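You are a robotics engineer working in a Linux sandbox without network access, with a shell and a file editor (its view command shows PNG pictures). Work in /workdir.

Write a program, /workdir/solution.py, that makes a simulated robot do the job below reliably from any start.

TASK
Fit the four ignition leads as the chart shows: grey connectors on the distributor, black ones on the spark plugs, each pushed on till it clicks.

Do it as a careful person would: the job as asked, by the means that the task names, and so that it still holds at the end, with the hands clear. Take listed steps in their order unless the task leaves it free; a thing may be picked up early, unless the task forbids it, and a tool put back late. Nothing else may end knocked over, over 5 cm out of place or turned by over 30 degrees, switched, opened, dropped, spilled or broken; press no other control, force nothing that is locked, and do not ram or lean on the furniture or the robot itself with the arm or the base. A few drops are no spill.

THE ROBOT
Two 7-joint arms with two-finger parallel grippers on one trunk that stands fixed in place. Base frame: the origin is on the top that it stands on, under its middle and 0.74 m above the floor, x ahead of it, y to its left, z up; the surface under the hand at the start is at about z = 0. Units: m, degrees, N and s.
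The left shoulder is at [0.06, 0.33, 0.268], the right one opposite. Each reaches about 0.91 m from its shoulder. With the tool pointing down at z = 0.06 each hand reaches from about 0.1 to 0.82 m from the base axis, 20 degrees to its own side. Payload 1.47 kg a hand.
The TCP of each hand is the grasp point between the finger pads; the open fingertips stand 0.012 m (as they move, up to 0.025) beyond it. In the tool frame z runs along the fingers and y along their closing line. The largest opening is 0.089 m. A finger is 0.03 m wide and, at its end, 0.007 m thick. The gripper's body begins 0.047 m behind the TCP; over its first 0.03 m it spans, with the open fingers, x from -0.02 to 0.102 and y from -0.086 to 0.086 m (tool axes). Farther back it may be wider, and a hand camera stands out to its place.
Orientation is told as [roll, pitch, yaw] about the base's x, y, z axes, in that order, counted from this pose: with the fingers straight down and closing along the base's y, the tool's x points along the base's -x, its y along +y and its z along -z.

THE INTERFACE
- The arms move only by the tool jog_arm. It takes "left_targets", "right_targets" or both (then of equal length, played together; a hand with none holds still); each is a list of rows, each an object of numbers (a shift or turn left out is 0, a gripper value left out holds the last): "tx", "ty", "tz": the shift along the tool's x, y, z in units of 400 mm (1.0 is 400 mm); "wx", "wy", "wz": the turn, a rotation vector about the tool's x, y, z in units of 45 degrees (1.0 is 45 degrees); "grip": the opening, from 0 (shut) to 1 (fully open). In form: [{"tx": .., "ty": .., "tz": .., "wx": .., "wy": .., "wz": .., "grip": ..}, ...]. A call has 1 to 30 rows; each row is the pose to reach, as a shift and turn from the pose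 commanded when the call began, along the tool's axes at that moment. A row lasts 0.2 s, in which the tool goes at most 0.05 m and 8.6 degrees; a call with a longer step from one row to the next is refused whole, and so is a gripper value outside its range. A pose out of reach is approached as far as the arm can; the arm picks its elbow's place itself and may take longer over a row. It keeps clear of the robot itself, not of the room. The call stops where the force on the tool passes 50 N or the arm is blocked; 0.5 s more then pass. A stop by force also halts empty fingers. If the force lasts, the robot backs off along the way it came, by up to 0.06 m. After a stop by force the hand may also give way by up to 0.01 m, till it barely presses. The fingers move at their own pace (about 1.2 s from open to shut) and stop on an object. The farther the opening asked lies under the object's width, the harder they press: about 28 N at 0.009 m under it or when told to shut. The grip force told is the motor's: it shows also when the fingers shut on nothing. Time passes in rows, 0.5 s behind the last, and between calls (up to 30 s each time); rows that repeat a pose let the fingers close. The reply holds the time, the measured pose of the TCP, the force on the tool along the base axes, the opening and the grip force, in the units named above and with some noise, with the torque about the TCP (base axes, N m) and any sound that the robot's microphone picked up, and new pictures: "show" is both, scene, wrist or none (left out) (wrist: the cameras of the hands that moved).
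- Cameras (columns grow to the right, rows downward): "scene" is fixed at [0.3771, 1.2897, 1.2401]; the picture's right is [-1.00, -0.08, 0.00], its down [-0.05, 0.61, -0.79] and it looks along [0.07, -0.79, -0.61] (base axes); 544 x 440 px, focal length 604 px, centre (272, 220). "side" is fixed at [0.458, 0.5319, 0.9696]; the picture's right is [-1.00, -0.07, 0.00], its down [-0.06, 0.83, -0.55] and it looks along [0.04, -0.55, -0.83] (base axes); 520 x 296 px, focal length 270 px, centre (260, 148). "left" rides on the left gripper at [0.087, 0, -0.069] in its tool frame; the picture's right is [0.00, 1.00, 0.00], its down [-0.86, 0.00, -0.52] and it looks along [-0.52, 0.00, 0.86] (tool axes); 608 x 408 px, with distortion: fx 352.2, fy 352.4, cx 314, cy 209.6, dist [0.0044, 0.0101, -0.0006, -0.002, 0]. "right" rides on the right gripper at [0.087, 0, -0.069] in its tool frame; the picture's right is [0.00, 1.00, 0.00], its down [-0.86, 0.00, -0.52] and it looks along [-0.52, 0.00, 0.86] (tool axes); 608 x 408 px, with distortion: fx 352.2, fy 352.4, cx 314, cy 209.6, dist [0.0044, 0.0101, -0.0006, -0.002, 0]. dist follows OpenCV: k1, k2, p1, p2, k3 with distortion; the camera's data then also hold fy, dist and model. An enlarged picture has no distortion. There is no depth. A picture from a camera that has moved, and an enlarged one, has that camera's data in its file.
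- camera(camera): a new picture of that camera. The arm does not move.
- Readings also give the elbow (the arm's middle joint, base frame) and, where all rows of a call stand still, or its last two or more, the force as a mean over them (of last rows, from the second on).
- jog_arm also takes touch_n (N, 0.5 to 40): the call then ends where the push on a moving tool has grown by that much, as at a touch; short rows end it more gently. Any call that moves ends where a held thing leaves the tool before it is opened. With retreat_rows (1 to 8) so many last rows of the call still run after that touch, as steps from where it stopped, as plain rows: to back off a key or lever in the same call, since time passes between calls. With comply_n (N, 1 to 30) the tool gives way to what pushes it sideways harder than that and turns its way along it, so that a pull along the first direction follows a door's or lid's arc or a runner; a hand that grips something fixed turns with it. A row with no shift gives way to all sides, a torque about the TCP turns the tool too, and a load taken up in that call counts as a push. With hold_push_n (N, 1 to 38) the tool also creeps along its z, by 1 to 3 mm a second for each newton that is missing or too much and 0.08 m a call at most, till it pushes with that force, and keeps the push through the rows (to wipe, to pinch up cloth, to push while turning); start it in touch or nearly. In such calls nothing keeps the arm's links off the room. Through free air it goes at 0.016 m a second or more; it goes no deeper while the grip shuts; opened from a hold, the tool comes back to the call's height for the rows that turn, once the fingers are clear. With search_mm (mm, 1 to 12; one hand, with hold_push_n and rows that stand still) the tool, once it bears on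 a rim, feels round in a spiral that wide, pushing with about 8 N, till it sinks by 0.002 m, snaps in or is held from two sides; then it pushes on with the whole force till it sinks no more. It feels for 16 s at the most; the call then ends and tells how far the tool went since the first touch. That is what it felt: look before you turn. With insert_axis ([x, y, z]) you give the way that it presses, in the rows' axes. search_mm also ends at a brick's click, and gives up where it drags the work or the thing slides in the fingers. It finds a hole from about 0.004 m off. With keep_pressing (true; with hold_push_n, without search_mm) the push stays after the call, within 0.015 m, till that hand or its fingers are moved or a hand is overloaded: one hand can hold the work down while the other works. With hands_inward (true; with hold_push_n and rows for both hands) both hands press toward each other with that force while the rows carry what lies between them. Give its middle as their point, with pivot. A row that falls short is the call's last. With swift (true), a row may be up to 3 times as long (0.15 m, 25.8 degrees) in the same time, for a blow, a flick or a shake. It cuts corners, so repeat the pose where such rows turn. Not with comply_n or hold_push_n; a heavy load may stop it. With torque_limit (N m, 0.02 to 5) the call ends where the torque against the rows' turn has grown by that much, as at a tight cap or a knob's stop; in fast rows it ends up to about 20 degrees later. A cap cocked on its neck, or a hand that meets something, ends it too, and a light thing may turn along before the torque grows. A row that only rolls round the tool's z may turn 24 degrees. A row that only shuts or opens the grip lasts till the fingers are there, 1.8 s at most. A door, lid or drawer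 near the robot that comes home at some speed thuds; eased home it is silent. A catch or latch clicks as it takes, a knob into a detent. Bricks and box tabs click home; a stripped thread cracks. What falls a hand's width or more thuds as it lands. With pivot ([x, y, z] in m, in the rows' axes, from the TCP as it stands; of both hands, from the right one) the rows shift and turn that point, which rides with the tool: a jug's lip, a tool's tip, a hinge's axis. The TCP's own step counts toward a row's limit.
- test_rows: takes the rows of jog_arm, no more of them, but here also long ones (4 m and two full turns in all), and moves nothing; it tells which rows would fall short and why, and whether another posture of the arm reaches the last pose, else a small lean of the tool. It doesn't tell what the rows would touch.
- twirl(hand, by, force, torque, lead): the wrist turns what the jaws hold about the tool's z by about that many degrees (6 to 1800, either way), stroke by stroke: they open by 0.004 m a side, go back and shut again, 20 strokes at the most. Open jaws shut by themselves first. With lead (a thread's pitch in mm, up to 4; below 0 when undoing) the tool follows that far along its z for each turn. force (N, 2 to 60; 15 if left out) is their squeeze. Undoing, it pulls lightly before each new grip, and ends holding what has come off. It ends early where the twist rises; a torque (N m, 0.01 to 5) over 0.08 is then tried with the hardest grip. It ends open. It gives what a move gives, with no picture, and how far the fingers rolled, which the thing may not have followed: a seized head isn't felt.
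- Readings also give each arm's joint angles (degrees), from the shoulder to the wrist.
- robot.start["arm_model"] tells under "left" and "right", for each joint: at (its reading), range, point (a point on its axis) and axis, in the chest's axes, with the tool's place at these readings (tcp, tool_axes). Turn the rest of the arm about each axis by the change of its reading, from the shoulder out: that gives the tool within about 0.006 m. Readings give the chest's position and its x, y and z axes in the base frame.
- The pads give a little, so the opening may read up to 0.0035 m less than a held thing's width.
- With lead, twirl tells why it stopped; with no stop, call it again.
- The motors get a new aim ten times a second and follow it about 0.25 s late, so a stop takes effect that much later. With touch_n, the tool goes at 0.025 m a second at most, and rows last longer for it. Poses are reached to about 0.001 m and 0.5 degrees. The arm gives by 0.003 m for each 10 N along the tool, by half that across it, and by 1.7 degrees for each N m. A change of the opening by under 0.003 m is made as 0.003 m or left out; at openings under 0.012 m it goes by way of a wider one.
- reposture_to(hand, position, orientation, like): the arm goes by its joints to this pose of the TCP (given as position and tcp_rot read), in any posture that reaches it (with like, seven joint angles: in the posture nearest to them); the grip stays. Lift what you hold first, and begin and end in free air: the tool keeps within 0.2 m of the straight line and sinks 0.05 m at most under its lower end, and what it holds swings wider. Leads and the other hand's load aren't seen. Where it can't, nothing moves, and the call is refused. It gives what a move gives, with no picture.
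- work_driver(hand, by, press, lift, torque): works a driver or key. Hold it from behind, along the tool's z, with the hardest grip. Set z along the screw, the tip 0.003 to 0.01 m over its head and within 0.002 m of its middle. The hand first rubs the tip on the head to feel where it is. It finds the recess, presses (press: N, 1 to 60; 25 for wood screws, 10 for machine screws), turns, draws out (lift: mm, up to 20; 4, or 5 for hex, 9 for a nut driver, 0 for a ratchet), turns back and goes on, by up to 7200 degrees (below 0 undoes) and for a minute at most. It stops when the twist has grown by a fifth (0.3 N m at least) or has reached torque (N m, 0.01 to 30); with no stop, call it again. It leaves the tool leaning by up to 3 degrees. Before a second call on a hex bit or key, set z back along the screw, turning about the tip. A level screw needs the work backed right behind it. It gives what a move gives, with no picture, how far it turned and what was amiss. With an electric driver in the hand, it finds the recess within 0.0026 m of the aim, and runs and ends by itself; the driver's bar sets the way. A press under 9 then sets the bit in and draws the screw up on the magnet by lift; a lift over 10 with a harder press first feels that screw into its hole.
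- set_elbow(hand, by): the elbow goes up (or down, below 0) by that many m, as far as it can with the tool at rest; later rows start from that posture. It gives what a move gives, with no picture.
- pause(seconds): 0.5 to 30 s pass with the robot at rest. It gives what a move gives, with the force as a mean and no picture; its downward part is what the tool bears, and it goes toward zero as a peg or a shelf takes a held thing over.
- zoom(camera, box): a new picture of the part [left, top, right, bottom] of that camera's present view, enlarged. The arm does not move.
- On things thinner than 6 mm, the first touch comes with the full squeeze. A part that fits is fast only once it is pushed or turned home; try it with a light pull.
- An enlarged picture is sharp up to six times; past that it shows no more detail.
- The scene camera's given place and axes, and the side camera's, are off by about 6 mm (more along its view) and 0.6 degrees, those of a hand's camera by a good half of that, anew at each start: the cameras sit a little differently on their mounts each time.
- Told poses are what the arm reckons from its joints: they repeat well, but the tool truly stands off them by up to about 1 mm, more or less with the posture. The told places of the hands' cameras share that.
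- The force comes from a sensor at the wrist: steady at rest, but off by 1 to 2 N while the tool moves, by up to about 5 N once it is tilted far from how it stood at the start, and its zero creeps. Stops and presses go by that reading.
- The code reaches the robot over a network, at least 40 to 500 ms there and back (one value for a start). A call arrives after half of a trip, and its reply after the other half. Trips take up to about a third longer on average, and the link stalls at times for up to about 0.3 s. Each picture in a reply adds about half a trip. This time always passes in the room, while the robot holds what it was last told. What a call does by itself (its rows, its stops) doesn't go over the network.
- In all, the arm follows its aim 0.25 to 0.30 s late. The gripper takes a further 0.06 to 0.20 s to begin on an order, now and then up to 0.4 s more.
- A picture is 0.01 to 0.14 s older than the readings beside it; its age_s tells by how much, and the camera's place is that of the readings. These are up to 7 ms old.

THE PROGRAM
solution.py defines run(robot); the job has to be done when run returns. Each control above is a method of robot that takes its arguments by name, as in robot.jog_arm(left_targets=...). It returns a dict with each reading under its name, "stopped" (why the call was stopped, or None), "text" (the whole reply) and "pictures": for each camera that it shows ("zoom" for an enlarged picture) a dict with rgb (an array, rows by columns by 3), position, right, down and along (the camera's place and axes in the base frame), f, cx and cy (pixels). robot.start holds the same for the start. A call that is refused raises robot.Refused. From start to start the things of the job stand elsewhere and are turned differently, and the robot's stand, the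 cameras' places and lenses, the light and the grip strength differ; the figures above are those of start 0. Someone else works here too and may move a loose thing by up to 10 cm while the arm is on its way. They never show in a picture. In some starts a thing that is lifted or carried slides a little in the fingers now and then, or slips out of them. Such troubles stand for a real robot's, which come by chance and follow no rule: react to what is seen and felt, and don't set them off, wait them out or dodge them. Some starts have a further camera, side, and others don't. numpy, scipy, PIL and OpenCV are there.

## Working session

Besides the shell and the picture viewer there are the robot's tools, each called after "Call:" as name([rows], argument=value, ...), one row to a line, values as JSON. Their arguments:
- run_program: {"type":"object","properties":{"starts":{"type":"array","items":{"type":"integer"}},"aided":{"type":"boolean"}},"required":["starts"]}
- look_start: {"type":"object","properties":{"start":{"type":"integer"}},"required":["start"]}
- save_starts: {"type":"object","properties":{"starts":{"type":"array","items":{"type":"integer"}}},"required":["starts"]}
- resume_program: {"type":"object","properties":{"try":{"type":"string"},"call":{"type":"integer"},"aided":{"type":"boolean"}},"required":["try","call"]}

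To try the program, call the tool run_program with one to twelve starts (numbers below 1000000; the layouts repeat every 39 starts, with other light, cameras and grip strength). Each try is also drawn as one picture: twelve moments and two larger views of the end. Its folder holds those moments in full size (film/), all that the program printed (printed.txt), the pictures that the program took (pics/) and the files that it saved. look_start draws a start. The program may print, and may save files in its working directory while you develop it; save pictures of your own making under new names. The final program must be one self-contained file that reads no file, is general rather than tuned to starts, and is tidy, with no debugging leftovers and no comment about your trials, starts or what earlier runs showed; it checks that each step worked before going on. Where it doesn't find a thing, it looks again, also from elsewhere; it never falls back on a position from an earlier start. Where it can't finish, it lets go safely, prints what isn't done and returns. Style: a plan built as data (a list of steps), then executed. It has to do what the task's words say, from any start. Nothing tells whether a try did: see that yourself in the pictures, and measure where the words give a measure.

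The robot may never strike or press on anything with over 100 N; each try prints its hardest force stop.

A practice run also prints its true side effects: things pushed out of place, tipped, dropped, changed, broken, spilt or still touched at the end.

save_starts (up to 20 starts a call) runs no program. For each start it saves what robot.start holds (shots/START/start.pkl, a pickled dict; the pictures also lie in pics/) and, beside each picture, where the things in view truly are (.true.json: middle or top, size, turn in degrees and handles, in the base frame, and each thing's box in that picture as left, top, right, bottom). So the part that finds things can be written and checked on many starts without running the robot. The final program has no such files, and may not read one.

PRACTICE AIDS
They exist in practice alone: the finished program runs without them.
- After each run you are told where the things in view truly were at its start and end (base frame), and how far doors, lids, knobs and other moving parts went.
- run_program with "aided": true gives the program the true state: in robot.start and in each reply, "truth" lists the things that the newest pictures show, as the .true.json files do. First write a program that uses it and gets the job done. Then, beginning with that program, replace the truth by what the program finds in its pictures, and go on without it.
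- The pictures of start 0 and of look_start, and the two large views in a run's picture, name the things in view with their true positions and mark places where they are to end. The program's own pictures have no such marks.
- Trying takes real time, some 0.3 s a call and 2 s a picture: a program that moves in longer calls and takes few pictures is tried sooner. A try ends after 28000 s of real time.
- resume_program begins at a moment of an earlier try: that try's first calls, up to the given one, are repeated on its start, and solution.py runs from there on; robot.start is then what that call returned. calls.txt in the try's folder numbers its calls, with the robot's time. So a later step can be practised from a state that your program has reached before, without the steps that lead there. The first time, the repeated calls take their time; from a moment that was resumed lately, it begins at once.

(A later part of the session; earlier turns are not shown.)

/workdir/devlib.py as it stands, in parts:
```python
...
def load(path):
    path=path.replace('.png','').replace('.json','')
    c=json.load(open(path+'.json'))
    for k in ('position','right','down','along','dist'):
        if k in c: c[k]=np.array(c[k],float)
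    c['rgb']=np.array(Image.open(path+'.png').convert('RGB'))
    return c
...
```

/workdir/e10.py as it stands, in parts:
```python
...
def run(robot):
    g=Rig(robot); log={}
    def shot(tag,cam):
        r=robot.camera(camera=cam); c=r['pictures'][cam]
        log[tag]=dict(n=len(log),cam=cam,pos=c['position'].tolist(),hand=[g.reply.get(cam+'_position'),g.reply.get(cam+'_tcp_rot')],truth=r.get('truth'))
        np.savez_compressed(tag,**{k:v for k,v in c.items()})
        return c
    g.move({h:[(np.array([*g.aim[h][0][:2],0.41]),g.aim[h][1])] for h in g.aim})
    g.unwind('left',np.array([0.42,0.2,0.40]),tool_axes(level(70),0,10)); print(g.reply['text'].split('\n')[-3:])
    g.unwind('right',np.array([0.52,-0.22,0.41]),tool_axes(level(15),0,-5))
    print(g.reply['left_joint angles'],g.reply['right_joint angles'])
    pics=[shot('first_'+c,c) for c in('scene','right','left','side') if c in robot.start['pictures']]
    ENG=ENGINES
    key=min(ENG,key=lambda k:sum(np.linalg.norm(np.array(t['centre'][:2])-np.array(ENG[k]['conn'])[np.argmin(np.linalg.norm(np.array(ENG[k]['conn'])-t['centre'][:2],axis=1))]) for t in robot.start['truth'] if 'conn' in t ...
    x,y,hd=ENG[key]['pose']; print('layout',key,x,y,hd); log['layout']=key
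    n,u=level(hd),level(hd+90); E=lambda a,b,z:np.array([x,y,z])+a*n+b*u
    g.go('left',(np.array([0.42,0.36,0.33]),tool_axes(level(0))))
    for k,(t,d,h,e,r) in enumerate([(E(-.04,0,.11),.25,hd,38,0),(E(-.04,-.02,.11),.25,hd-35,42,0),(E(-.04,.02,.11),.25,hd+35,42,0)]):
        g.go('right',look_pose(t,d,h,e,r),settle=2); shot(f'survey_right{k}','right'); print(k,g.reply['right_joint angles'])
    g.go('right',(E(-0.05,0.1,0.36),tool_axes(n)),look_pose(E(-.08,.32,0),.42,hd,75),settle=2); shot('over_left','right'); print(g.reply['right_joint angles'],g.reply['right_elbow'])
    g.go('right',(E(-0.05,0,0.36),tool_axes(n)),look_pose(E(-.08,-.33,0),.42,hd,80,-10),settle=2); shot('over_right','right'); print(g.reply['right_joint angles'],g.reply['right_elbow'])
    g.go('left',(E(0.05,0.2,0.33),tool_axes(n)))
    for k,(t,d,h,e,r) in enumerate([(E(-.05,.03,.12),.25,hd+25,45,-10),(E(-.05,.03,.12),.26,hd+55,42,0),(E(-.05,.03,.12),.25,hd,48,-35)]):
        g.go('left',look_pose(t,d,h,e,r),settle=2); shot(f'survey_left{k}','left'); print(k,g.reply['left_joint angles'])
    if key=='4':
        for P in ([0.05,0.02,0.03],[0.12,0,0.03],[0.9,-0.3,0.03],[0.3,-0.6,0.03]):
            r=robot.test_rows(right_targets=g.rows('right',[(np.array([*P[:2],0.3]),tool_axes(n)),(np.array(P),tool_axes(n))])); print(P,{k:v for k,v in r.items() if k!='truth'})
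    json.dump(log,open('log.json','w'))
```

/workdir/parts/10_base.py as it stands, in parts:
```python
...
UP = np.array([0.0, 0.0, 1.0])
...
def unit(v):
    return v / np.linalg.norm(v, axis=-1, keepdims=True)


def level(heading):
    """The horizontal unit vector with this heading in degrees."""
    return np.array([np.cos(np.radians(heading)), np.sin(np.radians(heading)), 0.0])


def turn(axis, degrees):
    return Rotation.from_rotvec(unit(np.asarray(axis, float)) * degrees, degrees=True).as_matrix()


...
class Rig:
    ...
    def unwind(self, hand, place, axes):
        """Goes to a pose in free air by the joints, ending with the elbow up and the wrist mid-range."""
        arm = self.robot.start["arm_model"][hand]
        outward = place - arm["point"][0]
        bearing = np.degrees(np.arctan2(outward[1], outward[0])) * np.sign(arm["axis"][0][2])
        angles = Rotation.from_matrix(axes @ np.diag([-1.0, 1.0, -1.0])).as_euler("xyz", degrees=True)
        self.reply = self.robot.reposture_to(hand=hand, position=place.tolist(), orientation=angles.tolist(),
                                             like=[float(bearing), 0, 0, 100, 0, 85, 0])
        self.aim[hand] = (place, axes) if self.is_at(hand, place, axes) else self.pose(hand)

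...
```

View /workdir/v/a.png

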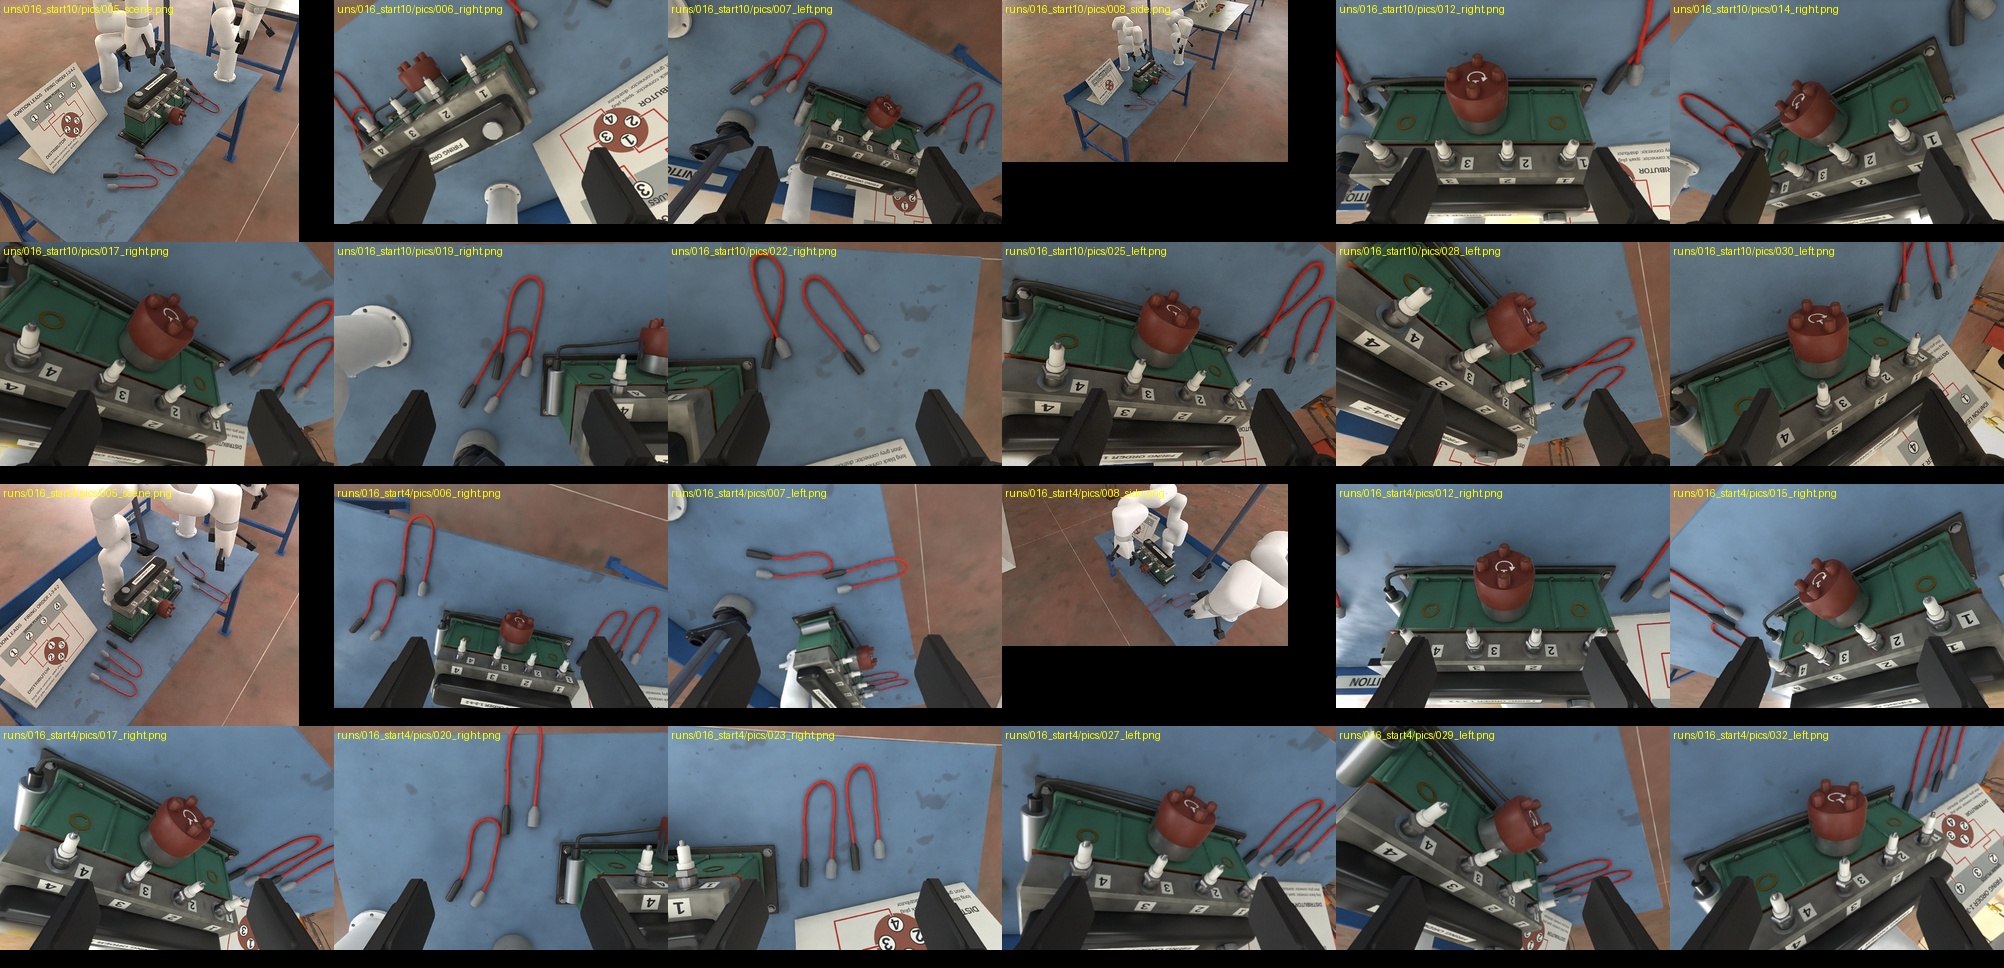

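```bash
cd /workdir; python3 - <<'EOF'
s=open('/workdir/parts/10_base.py').read()
a=s.index('        outward = place'); b=s.index('        self.aim[hand] = (place, axes) if self.is_at')
s=s[:a]+'''        bearing = heading_of(place - arm["point"][0])
        twist = (heading_of(axes[:, 0]) - bearing + 180) % 360 - 180
        like = [bearing * np.sign(arm["axis"][0][2]), -10, 0, 105, 0, 85, twist * np.sign(arm["axis"][6][2])]
        angles = Rotation.from_matrix(axes @ np.diag([-1.0, 1.0, -1.0])).as_euler("xyz", degrees=True)
        self.reply = self.robot.reposture_to(hand=hand, position=place.tolist(), orientation=angles.tolist(),
                                             like=[float(angle) for angle in like])
'''+s[b:]
s=s.replace('''def turn(axis''','''def heading_of(v):
    return np.degrees(np.arctan2(v[1], v[0]))


def turn(axis''')
open('/workdir/parts/10_base.py','w').write(s)
s=open('/workdir/e10.py').read()
a=s.index("    if key=='4'"); b=s.index("    json.dump(log")
s=s[:a]+s[b:]
s=s.replace("; print(g.reply['text'].split('\\n')[-3:])","")
s=s.replace("E(-.04,0,.11),.25","E(-.06,0,.13),.26").replace("E(-.04,-.02,.11),.25","E(-.06,-.02,.13),.26").replace("E(-.04,.02,.11),.25","E(-.06,.02,.13),.26").replace(",.12),.25",",.13),.26").replace("-.05,.03","-.06,.03")
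s=s.replace("; print(k,g.reply['right_joint angles'])","").replace("; print(k,g.reply['left_joint angles'])","").replace("; print(g.reply['right_joint angles'],g.reply['right_elbow'])","")
open('/workdir/e10.py','w').write(s)
EOF
cat parts/10_base.py eng_tab.py e10.py > solution.py
```

```text
(no output)
```

Call:
run_program(starts=[39,40,41,42,43,44,45,46,47,48,49,50], aided=true)

```text
start 39: the program ran to its end; ended at 40 s after 25 calls; force stops 0; side effects: none; picture: runs/017_start39/film.png
truly, at the start (base frame, m): red ignition lead middle [0.746, -0.395, 0.005]; short grey connector middle [0.686, -0.481, 0.01], turned 130.0 degrees; long black connector middle [0.643, -0.444, 0.009], turned 130.0 degrees; red ignition lead middle [0.685, -0.133, 0.005]; short grey connector middle [0.613, -0.209, 0.01], turned 121.0 degrees; long black connector middle [0.576, -0.166, 0.009], turned 121.0 degrees; red ignition lead middle [0.2, 0.055, 0.005]; short grey connector middle [0.195, -0.049, 0.01], turned 159.0 degrees; long black connector middle [0.128, -0.038, 0.009], turned 156.0 degrees; red ignition lead middle [0.198, 0.1, 0.008]; short grey connector middle [0.109, 0.054, 0.011], turned 104.0 degrees; long black connector middle [0.09, 0.071, 0.009], turned 117.0 degrees
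truly, at the end (base frame, m): red ignition lead middle [0.746, -0.395, 0.005]; short grey connector middle [0.686, -0.481, 0.01], turned 130.0 degrees; long black connector middle [0.643, -0.444, 0.009], turned 130.0 degrees; red ignition lead middle [0.685, -0.133, 0.005]; short grey connector middle [0.613, -0.209, 0.01], turned 121.0 degrees; long black connector middle [0.576, -0.166, 0.009], turned 121.0 degrees; red ignition lead middle [0.2, 0.055, 0.005]; short grey connector middle [0.195, -0.049, 0.01], turned 159.0 degrees; long black connector middle [0.128, -0.038, 0.009], turned 156.0 degrees; red ignition lead middle [0.198, 0.1, 0.008]; short grey connector middle [0.109, 0.054, 0.011], turned 104.0 degrees; long black connector middle [0.09, 0.071, 0.009], turned 117.0 degrees; wiring chart middle [0.543, -0.597, 0.133], turned 141.0 degrees
[19.4, -16.5, -4.9, 106.0, 8.7, 91.5, 84.7] [17.7, -3.1, -4.1, 91.6, -0.2, 86.8, -1.3]
layout 0 0.501 -0.064 45

start 40: the program ran to its end; ended at 44 s after 25 calls; force stops 0; side effects: none; picture: runs/017_start40/film.png
truly, at the start (base frame, m): red ignition lead middle [0.649, -0.391, 0.005]; short grey connector middle [0.59, -0.474, 0.01], turned 135.0 degrees; long black connector middle [0.544, -0.441, 0.009], turned 135.0 degrees; red ignition lead middle [0.64, -0.248, 0.005]; short grey connector middle [0.625, -0.351, 0.01], turned 156.0 degrees; long black connector middle [0.569, -0.338, 0.009], turned 156.0 degrees; red ignition lead middle [0.235, 0.121, 0.005]; short grey connector middle [0.242, 0.017, 0.01], turned 168.0 degrees; long black connector middle [0.186, 0.018, 0.009], turned 168.0 degrees; red ignition lead middle [0.141, 0.01, 0.005]; long black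 connector middle [0.062, -0.049, 0.009], turned 122.0 degrees
truly, at the end (base frame, m): red ignition lead middle [0.649, -0.391, 0.005]; short grey connector middle [0.59, -0.474, 0.01], turned 135.0 degrees; long black connector middle [0.544, -0.441, 0.009], turned 135.0 degrees; red ignition lead middle [0.64, -0.248, 0.005]; short grey connector middle [0.625, -0.351, 0.01], turned 156.0 degrees; long black connector middle [0.569, -0.338, 0.009], turned 156.0 degrees; red ignition lead middle [0.235, 0.121, 0.005]; short grey connector middle [0.242, 0.017, 0.01], turned 168.0 degrees; long black connector middle [0.186, 0.018, 0.009], turned 168.0 degrees; red ignition lead middle [0.141, 0.01, 0.005]; short grey connector middle [0.1, -0.091, 0.01], turned 122.0 degrees; long black connector middle [0.062, -0.049, 0.009], turned 122.0 degrees; wiring chart middle [0.462, -0.674, 0.133], turned 142.0 degrees
[21.0, -16.7, -6.1, 106.2, 8.3, 91.1, 85.0] [16.4, -3.3, -3.0, 91.8, 0.1, 86.5, -1.4]
layout 1 0.463 -0.093 45

start 41: the program ran to its end; ended at 42 s after 25 calls; force stops 0; side effects: none; picture: runs/017_start41/film.png
truly, at the start (base frame, m): red ignition lead middle [0.676, -0.304, 0.005]; short grey connector middle [0.646, -0.402, 0.01], turned 151.0 degrees; long black connector middle [0.592, -0.384, 0.009], turned 151.0 degrees; red ignition lead middle [0.617, -0.195, 0.005]; short grey connector middle [0.625, -0.3, 0.01], turned 169.0 degrees; long black connector middle [0.568, -0.298, 0.009], turned 169.0 degrees; red ignition lead middle [0.35, 0.194, 0.005]; short grey connector middle [0.313, 0.097, 0.01], turned 143.0 degrees; long black connector middle [0.262, 0.122, 0.009], turned 143.0 degrees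; red ignition lead middle [0.147, 0.196, 0.005]; short grey connector middle [0.073, 0.123, 0.01], turned 119.0 degrees; long black connector middle [0.037, 0.167, 0.009], turned 119.0 degrees
truly, at the end (base frame, m): red ignition lead middle [0.676, -0.304, 0.005]; short grey connector middle [0.646, -0.402, 0.01], turned 151.0 degrees; long black connector middle [0.592, -0.384, 0.009], turned 151.0 degrees; red ignition lead middle [0.617, -0.195, 0.005]; short grey connector middle [0.625, -0.3, 0.01], turned 169.0 degrees; long black connector middle [0.568, -0.298, 0.009], turned 169.0 degrees; red ignition lead middle [0.35, 0.194, 0.005]; short grey connector middle [0.313, 0.097, 0.01], turned 143.0 degrees; long black connector middle [0.262, 0.122, 0.009], turned 143.0 degrees; red ignition lead middle [0.147, 0.196, 0.005]; short grey connector middle [0.073, 0.123, 0.01], turned 119.0 degrees; long black connector middle [0.037, 0.167, 0.009], turned 119.0 degrees; wiring chart middle [0.498, -0.59, 0.133], turned 139.0 degrees
[20.7, -16.4, -5.8, 105.8, 8.1, 91.5, 85.2] [19.0, -3.6, -5.4, 92.3, -0.1, 86.0, -1.3]
layout 2 0.479 -0.038 45

start 42: the program ran to its end; ended at 44 s after 25 calls; force stops 0; side effects: none; picture: runs/017_start42/film.png
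truly, at the start (base frame, m): red ignition lead middle [0.805, -0.34, 0.005]; short grey connector middle [0.754, -0.431, 0.01], turned 135.0 degrees; long black connector middle [0.707, -0.399, 0.009], turned 136.0 degrees; red ignition lead middle [0.783, -0.21, 0.005]; short grey connector middle [0.728, -0.299, 0.01], turned 133.0 degrees; long black connector middle [0.683, -0.265, 0.009], turned 133.0 degrees; red ignition lead middle [0.353, 0.179, 0.005]; short grey connector middle [0.32, 0.08, 0.01], turned 146.0 degrees; long black connector middle [0.268, 0.103, 0.009], turned 146.0 degrees; red ignition lead middle [0.165, 0.183, 0.005]; short grey connector middle [0.125, 0.087, 0.01], turned 142.0 degrees; long black connector middle [0.075, 0.113, 0.009], turned 142.0 degrees; wiring chart middle [0.572, -0.59, 0.133], turned 146.0 degrees
truly, at the end (base frame, m): red ignition lead middle [0.805, -0.34, 0.005]; short grey connector middle [0.754, -0.431, 0.01], turned 135.0 degrees; long black connector middle [0.707, -0.399, 0.009], turned 136.0 degrees; red ignition lead middle [0.783, -0.21, 0.005]; short grey connector middle [0.728, -0.299, 0.01], turned 133.0 degrees; long black connector middle [0.683, -0.265, 0.009], turned 133.0 degrees; red ignition lead middle [0.353, 0.179, 0.005]; short grey connector middle [0.32, 0.08, 0.01], turned 146.0 degrees; long black connector middle [0.268, 0.103, 0.009], turned 146.0 degrees; red ignition lead middle [0.165, 0.183, 0.005]; short grey connector middle [0.125, 0.087, 0.01], turned 142.0 degrees; long black connector middle [0.075, 0.113, 0.009], turned 142.0 degrees; wiring chart middle [0.572, -0.59, 0.133], turned 146.0 degrees
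[19.1, -16.6, -4.5, 106.0, 8.5, 91.4, 84.8] [9.0, -3.2, 4.2, 91.7, 0.4, 86.7, -1.8]
layout 3 0.501 -0.054 45

start 43: the program ran to its end; ended at 40 s after 25 calls; force stops 0; side effects: none; picture: runs/017_start43/film.png
truly, at the start (base frame, m): red ignition lead middle [0.37, -0.681, 0.005]; short grey connector middle [0.273, -0.72, 0.01], turned 96.0 degrees; long black connector middle [0.258, -0.666, 0.009], turned 96.0 degrees; red ignition lead middle [0.337, -0.591, 0.005]; short grey connector middle [0.235, -0.613, 0.01], turned 86.0 degrees; long black connector middle [0.228, -0.557, 0.009], turned 87.0 degrees; red ignition lead middle [0.448, -0.019, 0.005]; short grey connector middle [0.346, -0.04, 0.01], turned 86.0 degrees; long black connector middle [0.339, 0.016, 0.009], turned 86.0 degrees; red ignition lead middle [0.267, 0.067, 0.005]; short grey connector middle [0.159, 0.079, 0.01], turned 58.0 degrees; long black connector middle [0.18, 0.132, 0.009], turned 58.0 degrees; wiring chart middle [0.053, -0.753, 0.133], turned 98.0 degrees
truly, at the end (base frame, m): red ignition lead middle [0.37, -0.681, 0.005]; short grey connector middle [0.273, -0.72, 0.01], turned 96.0 degrees; long black connector middle [0.258, -0.666, 0.009], turned 96.0 degrees; red ignition lead middle [0.337, -0.591, 0.005]; short grey connector middle [0.235, -0.613, 0.01], turned 86.0 degrees; long black connector middle [0.228, -0.557, 0.009], turned 87.0 degrees; red ignition lead middle [0.448, -0.019, 0.005]; short grey connector middle [0.346, -0.04, 0.01], turned 86.0 degrees; long black connector middle [0.339, 0.016, 0.009], turned 86.0 degrees; red ignition lead middle [0.267, 0.067, 0.005]; short grey connector middle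 [0.159, 0.079, 0.01], turned 58.0 degrees; long black connector middle [0.18, 0.132, 0.009], turned 58.0 degrees; wiring chart middle [0.053, -0.753, 0.133], turned 98.0 degrees
[20.2, -16.6, -5.5, 106.0, 8.4, 91.4, 85.0] [6.3, -3.2, 6.9, 91.7, 0.4, 86.7, -2.1]
layout 4 0.371 -0.306 0

start 44: the program ran to its end; ended at 44 s after 25 calls; force stops 0; side effects: none; picture: runs/017_start44/film.png
truly, at the start (base frame, m): red ignition lead middle [0.72, -0.389, 0.005]; short grey connector middle [0.669, -0.48, 0.01], turned 135.0 degrees; long black connector middle [0.622, -0.447, 0.009], turned 135.0 degrees; red ignition lead middle [0.669, -0.266, 0.005]; short grey connector middle [0.635, -0.364, 0.01], turned 146.0 degrees; long black connector middle [0.583, -0.341, 0.009], turned 146.0 degrees; red ignition lead middle [0.296, 0.154, 0.005]; short grey connector middle [0.239, 0.067, 0.01], turned 131.0 degrees; long black connector middle [0.194, 0.102, 0.009], turned 131.0 degrees; red ignition lead middle [0.141, 0.075, 0.005]; wiring chart middle [0.411, -0.642, 0.133], turned 139.0 degrees
truly, at the end (base frame, m): red ignition lead middle [0.72, -0.389, 0.005]; short grey connector middle [0.669, -0.48, 0.01], turned 135.0 degrees; long black connector middle [0.622, -0.447, 0.009], turned 135.0 degrees; red ignition lead middle [0.669, -0.266, 0.005]; short grey connector middle [0.635, -0.364, 0.01], turned 146.0 degrees; long black connector middle [0.583, -0.341, 0.009], turned 146.0 degrees; red ignition lead middle [0.296, 0.154, 0.005]; short grey connector middle [0.239, 0.067, 0.01], turned 131.0 degrees; long black connector middle [0.194, 0.102, 0.009], turned 131.0 degrees; red ignition lead middle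 [0.141, 0.075, 0.005]; short grey connector middle [0.157, -0.032, 0.01], turned 162.0 degrees; long black connector middle [0.1, -0.025, 0.009], turned 162.0 degrees; wiring chart middle [0.411, -0.642, 0.133], turned 139.0 degrees
[19.3, -16.6, -4.8, 106.1, 8.6, 91.2, 84.8] [17.2, -3.4, -3.7, 92.0, 0.0, 86.4, -1.5]
layout 5 0.461 -0.107 45

start 45: the program ran to its end; ended at 49 s after 25 calls; force stops 0; side effects: none; picture: runs/017_start45/film.png
truly, at the start (base frame, m): red ignition lead middle [0.38, -0.726, 0.005]; short grey connector middle [0.279, -0.753, 0.01], turned 89.0 degrees; long black connector middle [0.27, -0.697, 0.009], turned 89.0 degrees; red ignition lead middle [0.454, -0.545, 0.005]; short grey connector middle [0.37, -0.608, 0.01], turned 111.0 degrees; long black connector middle [0.341, -0.559, 0.009], turned 111.0 degrees; red ignition lead middle [0.351, 0.003, 0.005]; short grey connector middle [0.251, -0.026, 0.01], turned 91.0 degrees; long black connector middle [0.24, 0.029, 0.009], turned 91.0 degrees; red ignition lead middle [0.425, 0.126, 0.005]; short grey connector middle [0.322, 0.105, 0.01], turned 86.0 degrees; long black connector middle [0.316, 0.161, 0.009], turned 86.0 degrees; wiring chart middle [-0.082, -0.702, 0.133], turned 94.0 degrees
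truly, at the end (base frame, m): red ignition lead middle [0.38, -0.726, 0.005]; short grey connector middle [0.279, -0.753, 0.01], turned 89.0 degrees; long black connector middle [0.27, -0.697, 0.009], turned 89.0 degrees; red ignition lead middle [0.454, -0.545, 0.005]; short grey connector middle [0.37, -0.608, 0.01], turned 111.0 degrees; long black connector middle [0.341, -0.559, 0.009], turned 111.0 degrees; red ignition lead middle [0.351, 0.003, 0.005]; short grey connector middle [0.251, -0.026, 0.01], turned 91.0 degrees; long black connector middle [0.24, 0.029, 0.009], turned 91.0 degrees; red ignition lead middle [0.425, 0.126, 0.005]; short grey connector middle [0.322, 0.105, 0.01], turned 86.0 degrees; long black connector middle [0.316, 0.161, 0.009], turned 86.0 degrees
[19.4, -16.5, -4.8, 106.0, 8.6, 91.4, 84.9] [6.7, -3.4, 6.4, 92.0, 0.4, 86.5, -2.0]
layout 6 0.357 -0.309 0

start 46: the program ran to its end; ended at 45 s after 25 calls; force stops 0; side effects: none; picture: runs/017_start46/film.png
truly, at the start (base frame, m): red ignition lead middle [0.742, -0.362, 0.005]; short grey connector middle [0.704, -0.46, 0.01], turned 143.0 degrees; long black connector middle [0.653, -0.435, 0.009], turned 143.0 degrees; red ignition lead middle [0.645, -0.302, 0.005]; short grey connector middle [0.608, -0.4, 0.01], turned 143.0 degrees; long black connector middle [0.557, -0.374, 0.009], turned 144.0 degrees; red ignition lead middle [0.229, 0.088, 0.005]; short grey connector middle [0.212, -0.015, 0.01], turned 155.0 degrees; long black connector middle [0.157, 0.0, 0.009], turned 155.0 degrees; red ignition lead middle [0.104, 0.186, 0.005]; short grey connector middle [0.092, 0.083, 0.01], turned 157.0 degrees; long black connector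 middle [0.036, 0.095, 0.009], turned 157.0 degrees
truly, at the end (base frame, m): red ignition lead middle [0.742, -0.362, 0.005]; short grey connector middle [0.704, -0.46, 0.01], turned 143.0 degrees; long black connector middle [0.653, -0.435, 0.009], turned 143.0 degrees; red ignition lead middle [0.645, -0.302, 0.005]; short grey connector middle [0.608, -0.4, 0.01], turned 143.0 degrees; long black connector middle [0.557, -0.374, 0.009], turned 144.0 degrees; red ignition lead middle [0.229, 0.088, 0.005]; short grey connector middle [0.212, -0.015, 0.01], turned 155.0 degrees; long black connector middle [0.157, 0.0, 0.009], turned 155.0 degrees; red ignition lead middle [0.104, 0.186, 0.005]; short grey connector middle [0.092, 0.083, 0.01], turned 157.0 degrees; long black connector middle [0.036, 0.095, 0.009], turned 157.0 degrees; wiring chart middle [0.441, -0.647, 0.133], turned 132.0 degrees
[20.3, -16.4, -5.5, 105.8, 8.3, 91.4, 85.2] [18.3, -3.4, -4.7, 92.0, -0.2, 86.3, -1.4]
layout 7 0.468 -0.108 45

start 47: the program ran to its end; ended at 44 s after 25 calls; force stops 0; side effects: none; picture: runs/017_start47/film.png
truly, at the start (base frame, m): red ignition lead middle [0.757, -0.439, 0.005]; short grey connector middle [0.692, -0.521, 0.01], turned 126.0 degrees; long black connector middle [0.651, -0.481, 0.009], turned 126.0 degrees; red ignition lead middle [0.708, -0.33, 0.005]; short grey connector middle [0.62, -0.386, 0.01], turned 107.0 degrees; long black connector middle [0.595, -0.335, 0.009], turned 107.0 degrees; red ignition lead middle [0.323, 0.204, 0.005]; short grey connector middle [0.29, 0.105, 0.01], turned 146.0 degrees; long black connector middle [0.238, 0.128, 0.009], turned 146.0 degrees; red ignition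 lead middle [0.131, 0.004, 0.005]; short grey connector middle [0.125, -0.1, 0.01], turned 161.0 degrees; long black connector middle [0.069, -0.092, 0.009], turned 161.0 degrees
truly, at the end (base frame, m): red ignition lead middle [0.757, -0.439, 0.005]; short grey connector middle [0.692, -0.521, 0.01], turned 126.0 degrees; long black connector middle [0.651, -0.481, 0.009], turned 126.0 degrees; red ignition lead middle [0.708, -0.33, 0.005]; short grey connector middle [0.62, -0.386, 0.01], turned 107.0 degrees; long black connector middle [0.595, -0.335, 0.009], turned 107.0 degrees; red ignition lead middle [0.323, 0.204, 0.005]; short grey connector middle [0.29, 0.105, 0.01], turned 146.0 degrees; long black connector middle [0.238, 0.128, 0.009], turned 146.0 degrees; red ignition lead middle [0.131, 0.004, 0.005]; short grey connector middle [0.125, -0.1, 0.01], turned 161.0 degrees; long black connector middle [0.069, -0.092, 0.009], turned 161.0 degrees; wiring chart middle [0.48, -0.647, 0.133], turned 119.0 degrees
[20.3, -16.6, -5.6, 106.0, 8.4, 91.4, 84.9] [17.9, -3.5, -4.4, 92.1, 0.0, 86.1, -1.5]
layout 8 0.48 -0.108 45

start 48: the program ran to its end; ended at 45 s after 25 calls; force stops 0; side effects: none; picture: runs/017_start48/film.png
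truly, at the start (base frame, m): red ignition lead middle [0.744, -0.357, 0.005]; short grey connector middle [0.685, -0.443, 0.01], turned 130.0 degrees; long black connector middle [0.642, -0.406, 0.009], turned 130.0 degrees; red ignition lead middle [0.696, -0.219, 0.005]; short grey connector middle [0.639, -0.306, 0.01], turned 131.0 degrees; long black connector middle [0.594, -0.27, 0.009], turned 131.0 degrees; red ignition lead middle [0.236, 0.081, 0.005]; short grey connector middle [0.152, 0.019, 0.01], turned 111.0 degrees; long black connector middle [0.122, 0.067, 0.009], turned 111.0 degrees; red ignition lead middle [0.23, 0.251, 0.005]; short grey connector middle [0.176, 0.162, 0.01], turned 133.0 degrees; long black connector middle [0.131, 0.195, 0.009], turned 133.0 degrees
truly, at the end (base frame, m): red ignition lead middle [0.744, -0.357, 0.005]; short grey connector middle [0.685, -0.443, 0.01], turned 130.0 degrees; long black connector middle [0.642, -0.406, 0.009], turned 130.0 degrees; red ignition lead middle [0.696, -0.219, 0.005]; short grey connector middle [0.639, -0.306, 0.01], turned 131.0 degrees; long black connector middle [0.594, -0.27, 0.009], turned 131.0 degrees; red ignition lead middle [0.236, 0.081, 0.005]; short grey connector middle [0.152, 0.019, 0.01], turned 111.0 degrees; long black connector middle [0.122, 0.067, 0.009], turned 111.0 degrees; red ignition lead middle [0.23, 0.251, 0.005]; short grey connector middle [0.176, 0.162, 0.01], turned 133.0 degrees; long black connector middle [0.131, 0.195, 0.009], turned 133.0 degrees; wiring chart middle [0.42, -0.535, 0.133], turned 154.0 degrees
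[21.2, -16.6, -6.2, 106.0, 8.0, 91.3, 85.3] [17.6, -3.6, -4.0, 92.3, -0.3, 86.1, -1.4]
layout 9 0.451 -0.035 45

start 49: the program ran to its end; ended at 44 s after 25 calls; force stops 0; side effects: none; picture: runs/017_start49/film.png
truly, at the start (base frame, m): red ignition lead middle [0.728, -0.266, 0.005]; short grey connector middle [0.744, -0.369, 0.01], turned 173.0 degrees; long black connector middle [0.686, -0.373, 0.009], turned 173.0 degrees; red ignition lead middle [0.665, -0.166, 0.007]; short grey connector middle [0.609, -0.245, 0.012], turned -24.0 degrees; long black connector middle [0.583, -0.235, 0.011], turned -59.0 degrees; red ignition lead middle [0.299, 0.15, 0.006]; short grey connector middle [0.232, 0.069, 0.01], turned 125.0 degrees; long black connector middle [0.19, 0.113, 0.01], turned 123.0 degrees; red ignition lead middle [0.207, 0.111, 0.005]; short grey connector middle [0.116, 0.06, 0.01], turned 104.0 degrees; long black connector middle [0.093, 0.112, 0.009], turned 104.0 degrees
truly, at the end (base frame, m): red ignition lead middle [0.728, -0.266, 0.005]; short grey connector middle [0.744, -0.369, 0.01], turned 173.0 degrees; long black connector middle [0.686, -0.373, 0.009], turned 173.0 degrees; red ignition lead middle [0.665, -0.166, 0.007]; short grey connector middle [0.609, -0.245, 0.012], turned -24.0 degrees; long black connector middle [0.583, -0.235, 0.011], turned -59.0 degrees; red ignition lead middle [0.299, 0.15, 0.006]; short grey connector middle [0.232, 0.069, 0.01], turned 125.0 degrees; long black connector middle [0.19, 0.113, 0.01], turned 123.0 degrees; red ignition lead middle [0.207, 0.111, 0.005]; long black connector middle [0.093, 0.112, 0.009], turned 104.0 degrees;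 wiring chart middle [0.41, -0.561, 0.133], turned 144.0 degrees
[20.9, -16.9, -6.0, 106.3, 8.3, 91.0, 85.3] [18.3, -3.5, -4.8, 92.1, -0.1, 86.2, -1.4]
layout 10 0.5 -0.055 45

start 50: the program ran to its end; ended at 46 s after 25 calls; force stops 0; side effects: none; picture: runs/017_start50/film.png
truly, at the start (base frame, m): red ignition lead middle [0.793, -0.386, 0.006]; short grey connector middle [0.711, -0.451, 0.01], turned 113.0 degrees; long black connector middle [0.679, -0.4, 0.01], turned 110.0 degrees; red ignition lead middle [0.676, -0.398, 0.005]; short grey connector middle [0.581, -0.443, 0.01], turned 100.0 degrees; long black connector middle [0.562, -0.39, 0.009], turned 100.0 degrees; red ignition lead middle [0.295, 0.193, 0.005]; short grey connector middle [0.297, 0.088, 0.01], turned 166.0 degrees; long black connector middle [0.24, 0.092, 0.009], turned 166.0 degrees; red ignition lead middle [0.211, 0.266, 0.005]; short grey connector middle [0.158, 0.176, 0.01], turned 134.0 degrees; long black connector middle [0.112, 0.21, 0.009], turned 134.0 degrees; wiring chart middle [0.426, -0.589, 0.133], turned 155.0 degrees
truly, at the end (base frame, m): red ignition lead middle [0.793, -0.386, 0.006]; short grey connector middle [0.711, -0.451, 0.01], turned 113.0 degrees; long black connector middle [0.679, -0.4, 0.01], turned 110.0 degrees; red ignition lead middle [0.676, -0.398, 0.005]; short grey connector middle [0.581, -0.443, 0.01], turned 100.0 degrees; long black connector middle [0.562, -0.39, 0.009], turned 100.0 degrees; red ignition lead middle [0.295, 0.193, 0.005]; short grey connector middle [0.297, 0.088, 0.01], turned 166.0 degrees; long black connector middle [0.24, 0.092, 0.009], turned 166.0 degrees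; red ignition lead middle [0.211, 0.266, 0.005]; short grey connector middle [0.158, 0.176, 0.01], turned 134.0 degrees; long black connector middle [0.112, 0.21, 0.009], turned 134.0 degrees; wiring chart middle [0.426, -0.589, 0.133], turned 155.0 degrees
[18.7, -16.4, -4.2, 105.8, 8.6, 91.6, 84.7] [17.4, -3.3, -4.0, 91.9, 0.1, 86.3, -1.6]
layout 11 0.468 -0.096 45
```

```bash
cd /workdir
cat > parts/20_picture.py <<'EOF'


# ---------------------------------------------------------------- pictures

class Picture:
    """A picture freed of distortion, with its camera's place and axes (right, down, along)."""

    def __init__(self, data, mount=np.zeros(6)):
        self.focal = np.array([data["f"], data.get("fy", data["f"])])
        self.centre = np.array([data["cx"], data["cy"]])
        self.rgb = data["rgb"]
        if "dist" in data:
            lens = np.array([[self.focal[0], 0, data["cx"]], [0, self.focal[1], data["cy"]], [0, 0, 1]])
            self.rgb = cv2.undistort(self.rgb, lens, np.array(data["dist"], float))
        self.told = np.array(data["position"]), np.column_stack([data["right"], data["down"], data["along"]])
        self.remount(mount)
        self.light = np.log(cv2.GaussianBlur(self.rgb.astype(np.float32), (0, 0), 0.8) + 4)

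    def remount(self, mount):
        """Corrects the told camera by a shift (m) and a turn (rad) in its own axes."""
        place, axes = self.told
        self.place = place + axes @ mount[:3]
        self.axes = axes @ Rotation.from_rotvec(mount[3:]).as_matrix()

    def depth(self, points):
        return (points - self.place) @ self.axes[:, 2]

    def project(self, points):
        local = (points - self.place) @ self.axes
        return local[..., :2] / np.maximum(local[..., 2:], 1e-3) * self.focal + self.centre

    def rays(self, pixels):
        flat = (pixels - self.centre) / self.focal
        return unit(np.concatenate([flat, np.ones_like(flat[..., :1])], -1) @ self.axes.T)

    def on_level(self, pixels, height):
        rays = self.rays(pixels)
        return self.place + rays * (height - self.place[2]) / np.minimum(rays[..., 2:], -1e-3)

    def shows(self, pixels, margin=2):
        return np.all((pixels > margin) & (pixels < np.array(self.rgb.shape[1::-1]) - 1 - margin), axis=-1)


def sample(image, pixels):
    """The image's values at these pixel places; zero outside it."""
    flat = pixels.reshape(-1, 2).astype(np.float32)
    grid = np.resize(flat, (len(flat) // 1024 + 1, 1024, 2))
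    values = cv2.remap(image, grid, None, cv2.INTER_LINEAR)
    return values.reshape(-1, *image.shape[2:])[:len(flat)].reshape(pixels.shape[:-1] + image.shape[2:])


def ramp(values, low, high):
    return np.clip((values - low) / (high - low), 0, 1)
EOF
cat > dev.py <<'EOF'
import glob,json,sys,os,time
from PIL import Image
for f in sorted(glob.glob('/workdir/parts/[1-4]*.py')): exec(open(f).read())
np.set_printoptions(precision=3,suppress=True,linewidth=170)
def npz(path):
    d=np.load(path,allow_pickle=True); return {k:(d[k] if d[k].ndim else d[k].item()) for k in d.files}
def taxis(t): return level(t['yaw']-90)*np.sin(np.radians(t['tilt']))+UP*np.cos(np.radians(t['tilt']))
def grid(ims,cols,out='v/a.png'):
    H=max(i.shape[0] for i in ims);W=max(i.shape[1] for i in ims)
    ims=[np.pad(i if i.ndim==3 else np.dstack([i]*3),((0,H-i.shape[0]),(0,W-i.shape[1]),(0,0))) for i in ims]
    while len(ims)%cols: ims.append(ims[0]*0)
    Image.fromarray(np.vstack([np.hstack(ims[k:k+cols]) for k in range(0,len(ims),cols)]).astype(np.uint8)).save(out)
RUNS=sorted(glob.glob('/workdir/runs/017_*'))
EOF
cat > t2.py <<'EOF'
from dev import *
for r in RUNS:
    log=json.load(open(r+'/log.json')); p=Picture(npz(r+'/over_right.npz'))
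    out={}
    for t in log['over_right']['truth']:
        if 'conn' in t['name']:
            c=np.array(t['centre']);a=taxis(t);w=np.cross(a,UP)
            out[t['name'].split()[1]]=np.median(sample(p.light,p.project(c+a*np.linspace(-.012,.005,9)[:,None,None]+w*np.linspace(-.004,.004,5)[:,None])).reshape(-1,3),0)
    L=p.light.reshape(-1,3); tab=np.median(L[L[:,2]-L[:,0]>np.percentile(L[:,2]-L[:,0],60)],0); red=np.median(L[L[:,0]-L[:,1]>0.9],0)
    f=lambda v:'(%5.2f %5.2f %5.2f)'%(v.mean(),v[0]-v[1],v[2]-v[0])
    print(r[-2:],'table',np.exp(tab).round(),f(tab),'red',f(red-tab),'grey',f(out['grey']-tab),'black',f(out['black']-tab),end=' | ')
    for nm in('first_left','first_scene'):
        L=Picture(npz(r+f'/{nm}.npz')).light.reshape(-1,3); print(f(np.median(L[L[:,2]-L[:,0]>np.percentile(L[:,2]-L[:,0],88)],0)),end='')
    print()
ims=[npz(r+'/survey_right0.npz')['rgb'] for r in RUNS[:9]]; grid(ims,3)
EOF
python3 t2.py
```

```text
39 table [ 92. 113. 131.] ( 4.71 -0.21  0.36) red (-0.43  1.26 -1.52) grey (-4.71  0.21 -0.36) black (-4.71  0.21 -0.36) | ( 4.48 -0.22  0.43)( 4.59 -0.21  0.41)
40 table [109. 132. 156.] ( 4.88 -0.19  0.36) red (-0.41  1.21 -1.45) grey (-4.88  0.19 -0.36) black (-4.88  0.19 -0.36) | ( 4.63 -0.17  0.34)( 4.64 -0.20  0.34)
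41 table [110. 131. 146.] ( 4.85 -0.17  0.28) red (-0.43  1.22 -1.47) grey (-4.85  0.17 -0.28) black (-4.85  0.17 -0.28) | ( 4.76 -0.19  0.32)( 4.70 -0.22  0.39)
42 table [ 75.  90. 106.] ( 4.50 -0.18  0.34) red (-0.39  1.24 -1.48) grey (-4.50  0.18 -0.34) black (-4.50  0.18 -0.34) | ( 4.40 -0.24  0.51)( 4.33 -0.20  0.35)
43 table [ 86.  98. 109.] ( 4.58 -0.13  0.23) red (-0.41  1.19 -1.41) grey (-4.58  0.13 -0.23) black (-4.58  0.13 -0.23) | ( 4.61 -0.05  0.14)( 4.41 -0.16  0.30)
44 table [104. 117. 131.] ( 4.76 -0.12  0.23) red (-0.41  1.21 -1.46) grey (-4.76  0.12 -0.23) black (-4.76  0.12 -0.23) | ( 4.54 -0.17  0.33)( 4.47 -0.16  0.25)
45 table [101. 122. 146.] ( 4.80 -0.19  0.37) red (-0.32  1.20 -1.42) grey (-4.80  0.19 -0.37) black (-4.80  0.19 -0.37) | ( 4.67 -0.24  0.43)( 4.50 -0.22  0.42)
46 table [101. 122. 146.] ( 4.80 -0.19  0.37) red (-0.36  1.22 -1.46) grey (-4.80  0.19 -0.37) black (-4.80  0.19 -0.37) | ( 4.76 -0.23  0.45)( 4.53 -0.19  0.39)
47 table [ 88. 108. 129.] ( 4.67 -0.20  0.38) red (-0.39  1.23 -1.47) grey (-4.67  0.20 -0.38) black (-4.67  0.20 -0.38) | ( 4.67 -0.14  0.29)( 4.53 -0.20  0.37)
48 table [ 96. 116. 136.] ( 4.74 -0.19  0.35) red (-0.41  1.23 -1.47) grey (-4.74  0.19 -0.35) black (-4.74  0.19 -0.35) | ( 4.65 -0.20  0.39)( 4.51 -0.02  0.08)
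49 table [120. 148. 171.] ( 4.98 -0.21  0.35) red (-0.42  1.24 -1.49) grey (-4.98  0.21 -0.35) black (-4.98  0.21 -0.35) | ( 4.89 -0.20  0.35)( 4.90 -0.22  0.42)
50 table [ 76.  93. 110.] ( 4.52 -0.21  0.38) red (-0.44  1.22 -1.45) grey (-4.52  0.21 -0.38) black (-4.52  0.21 -0.38) | ( 4.62 -0.20  0.35)( 4.42 -0.19  0.35)
```

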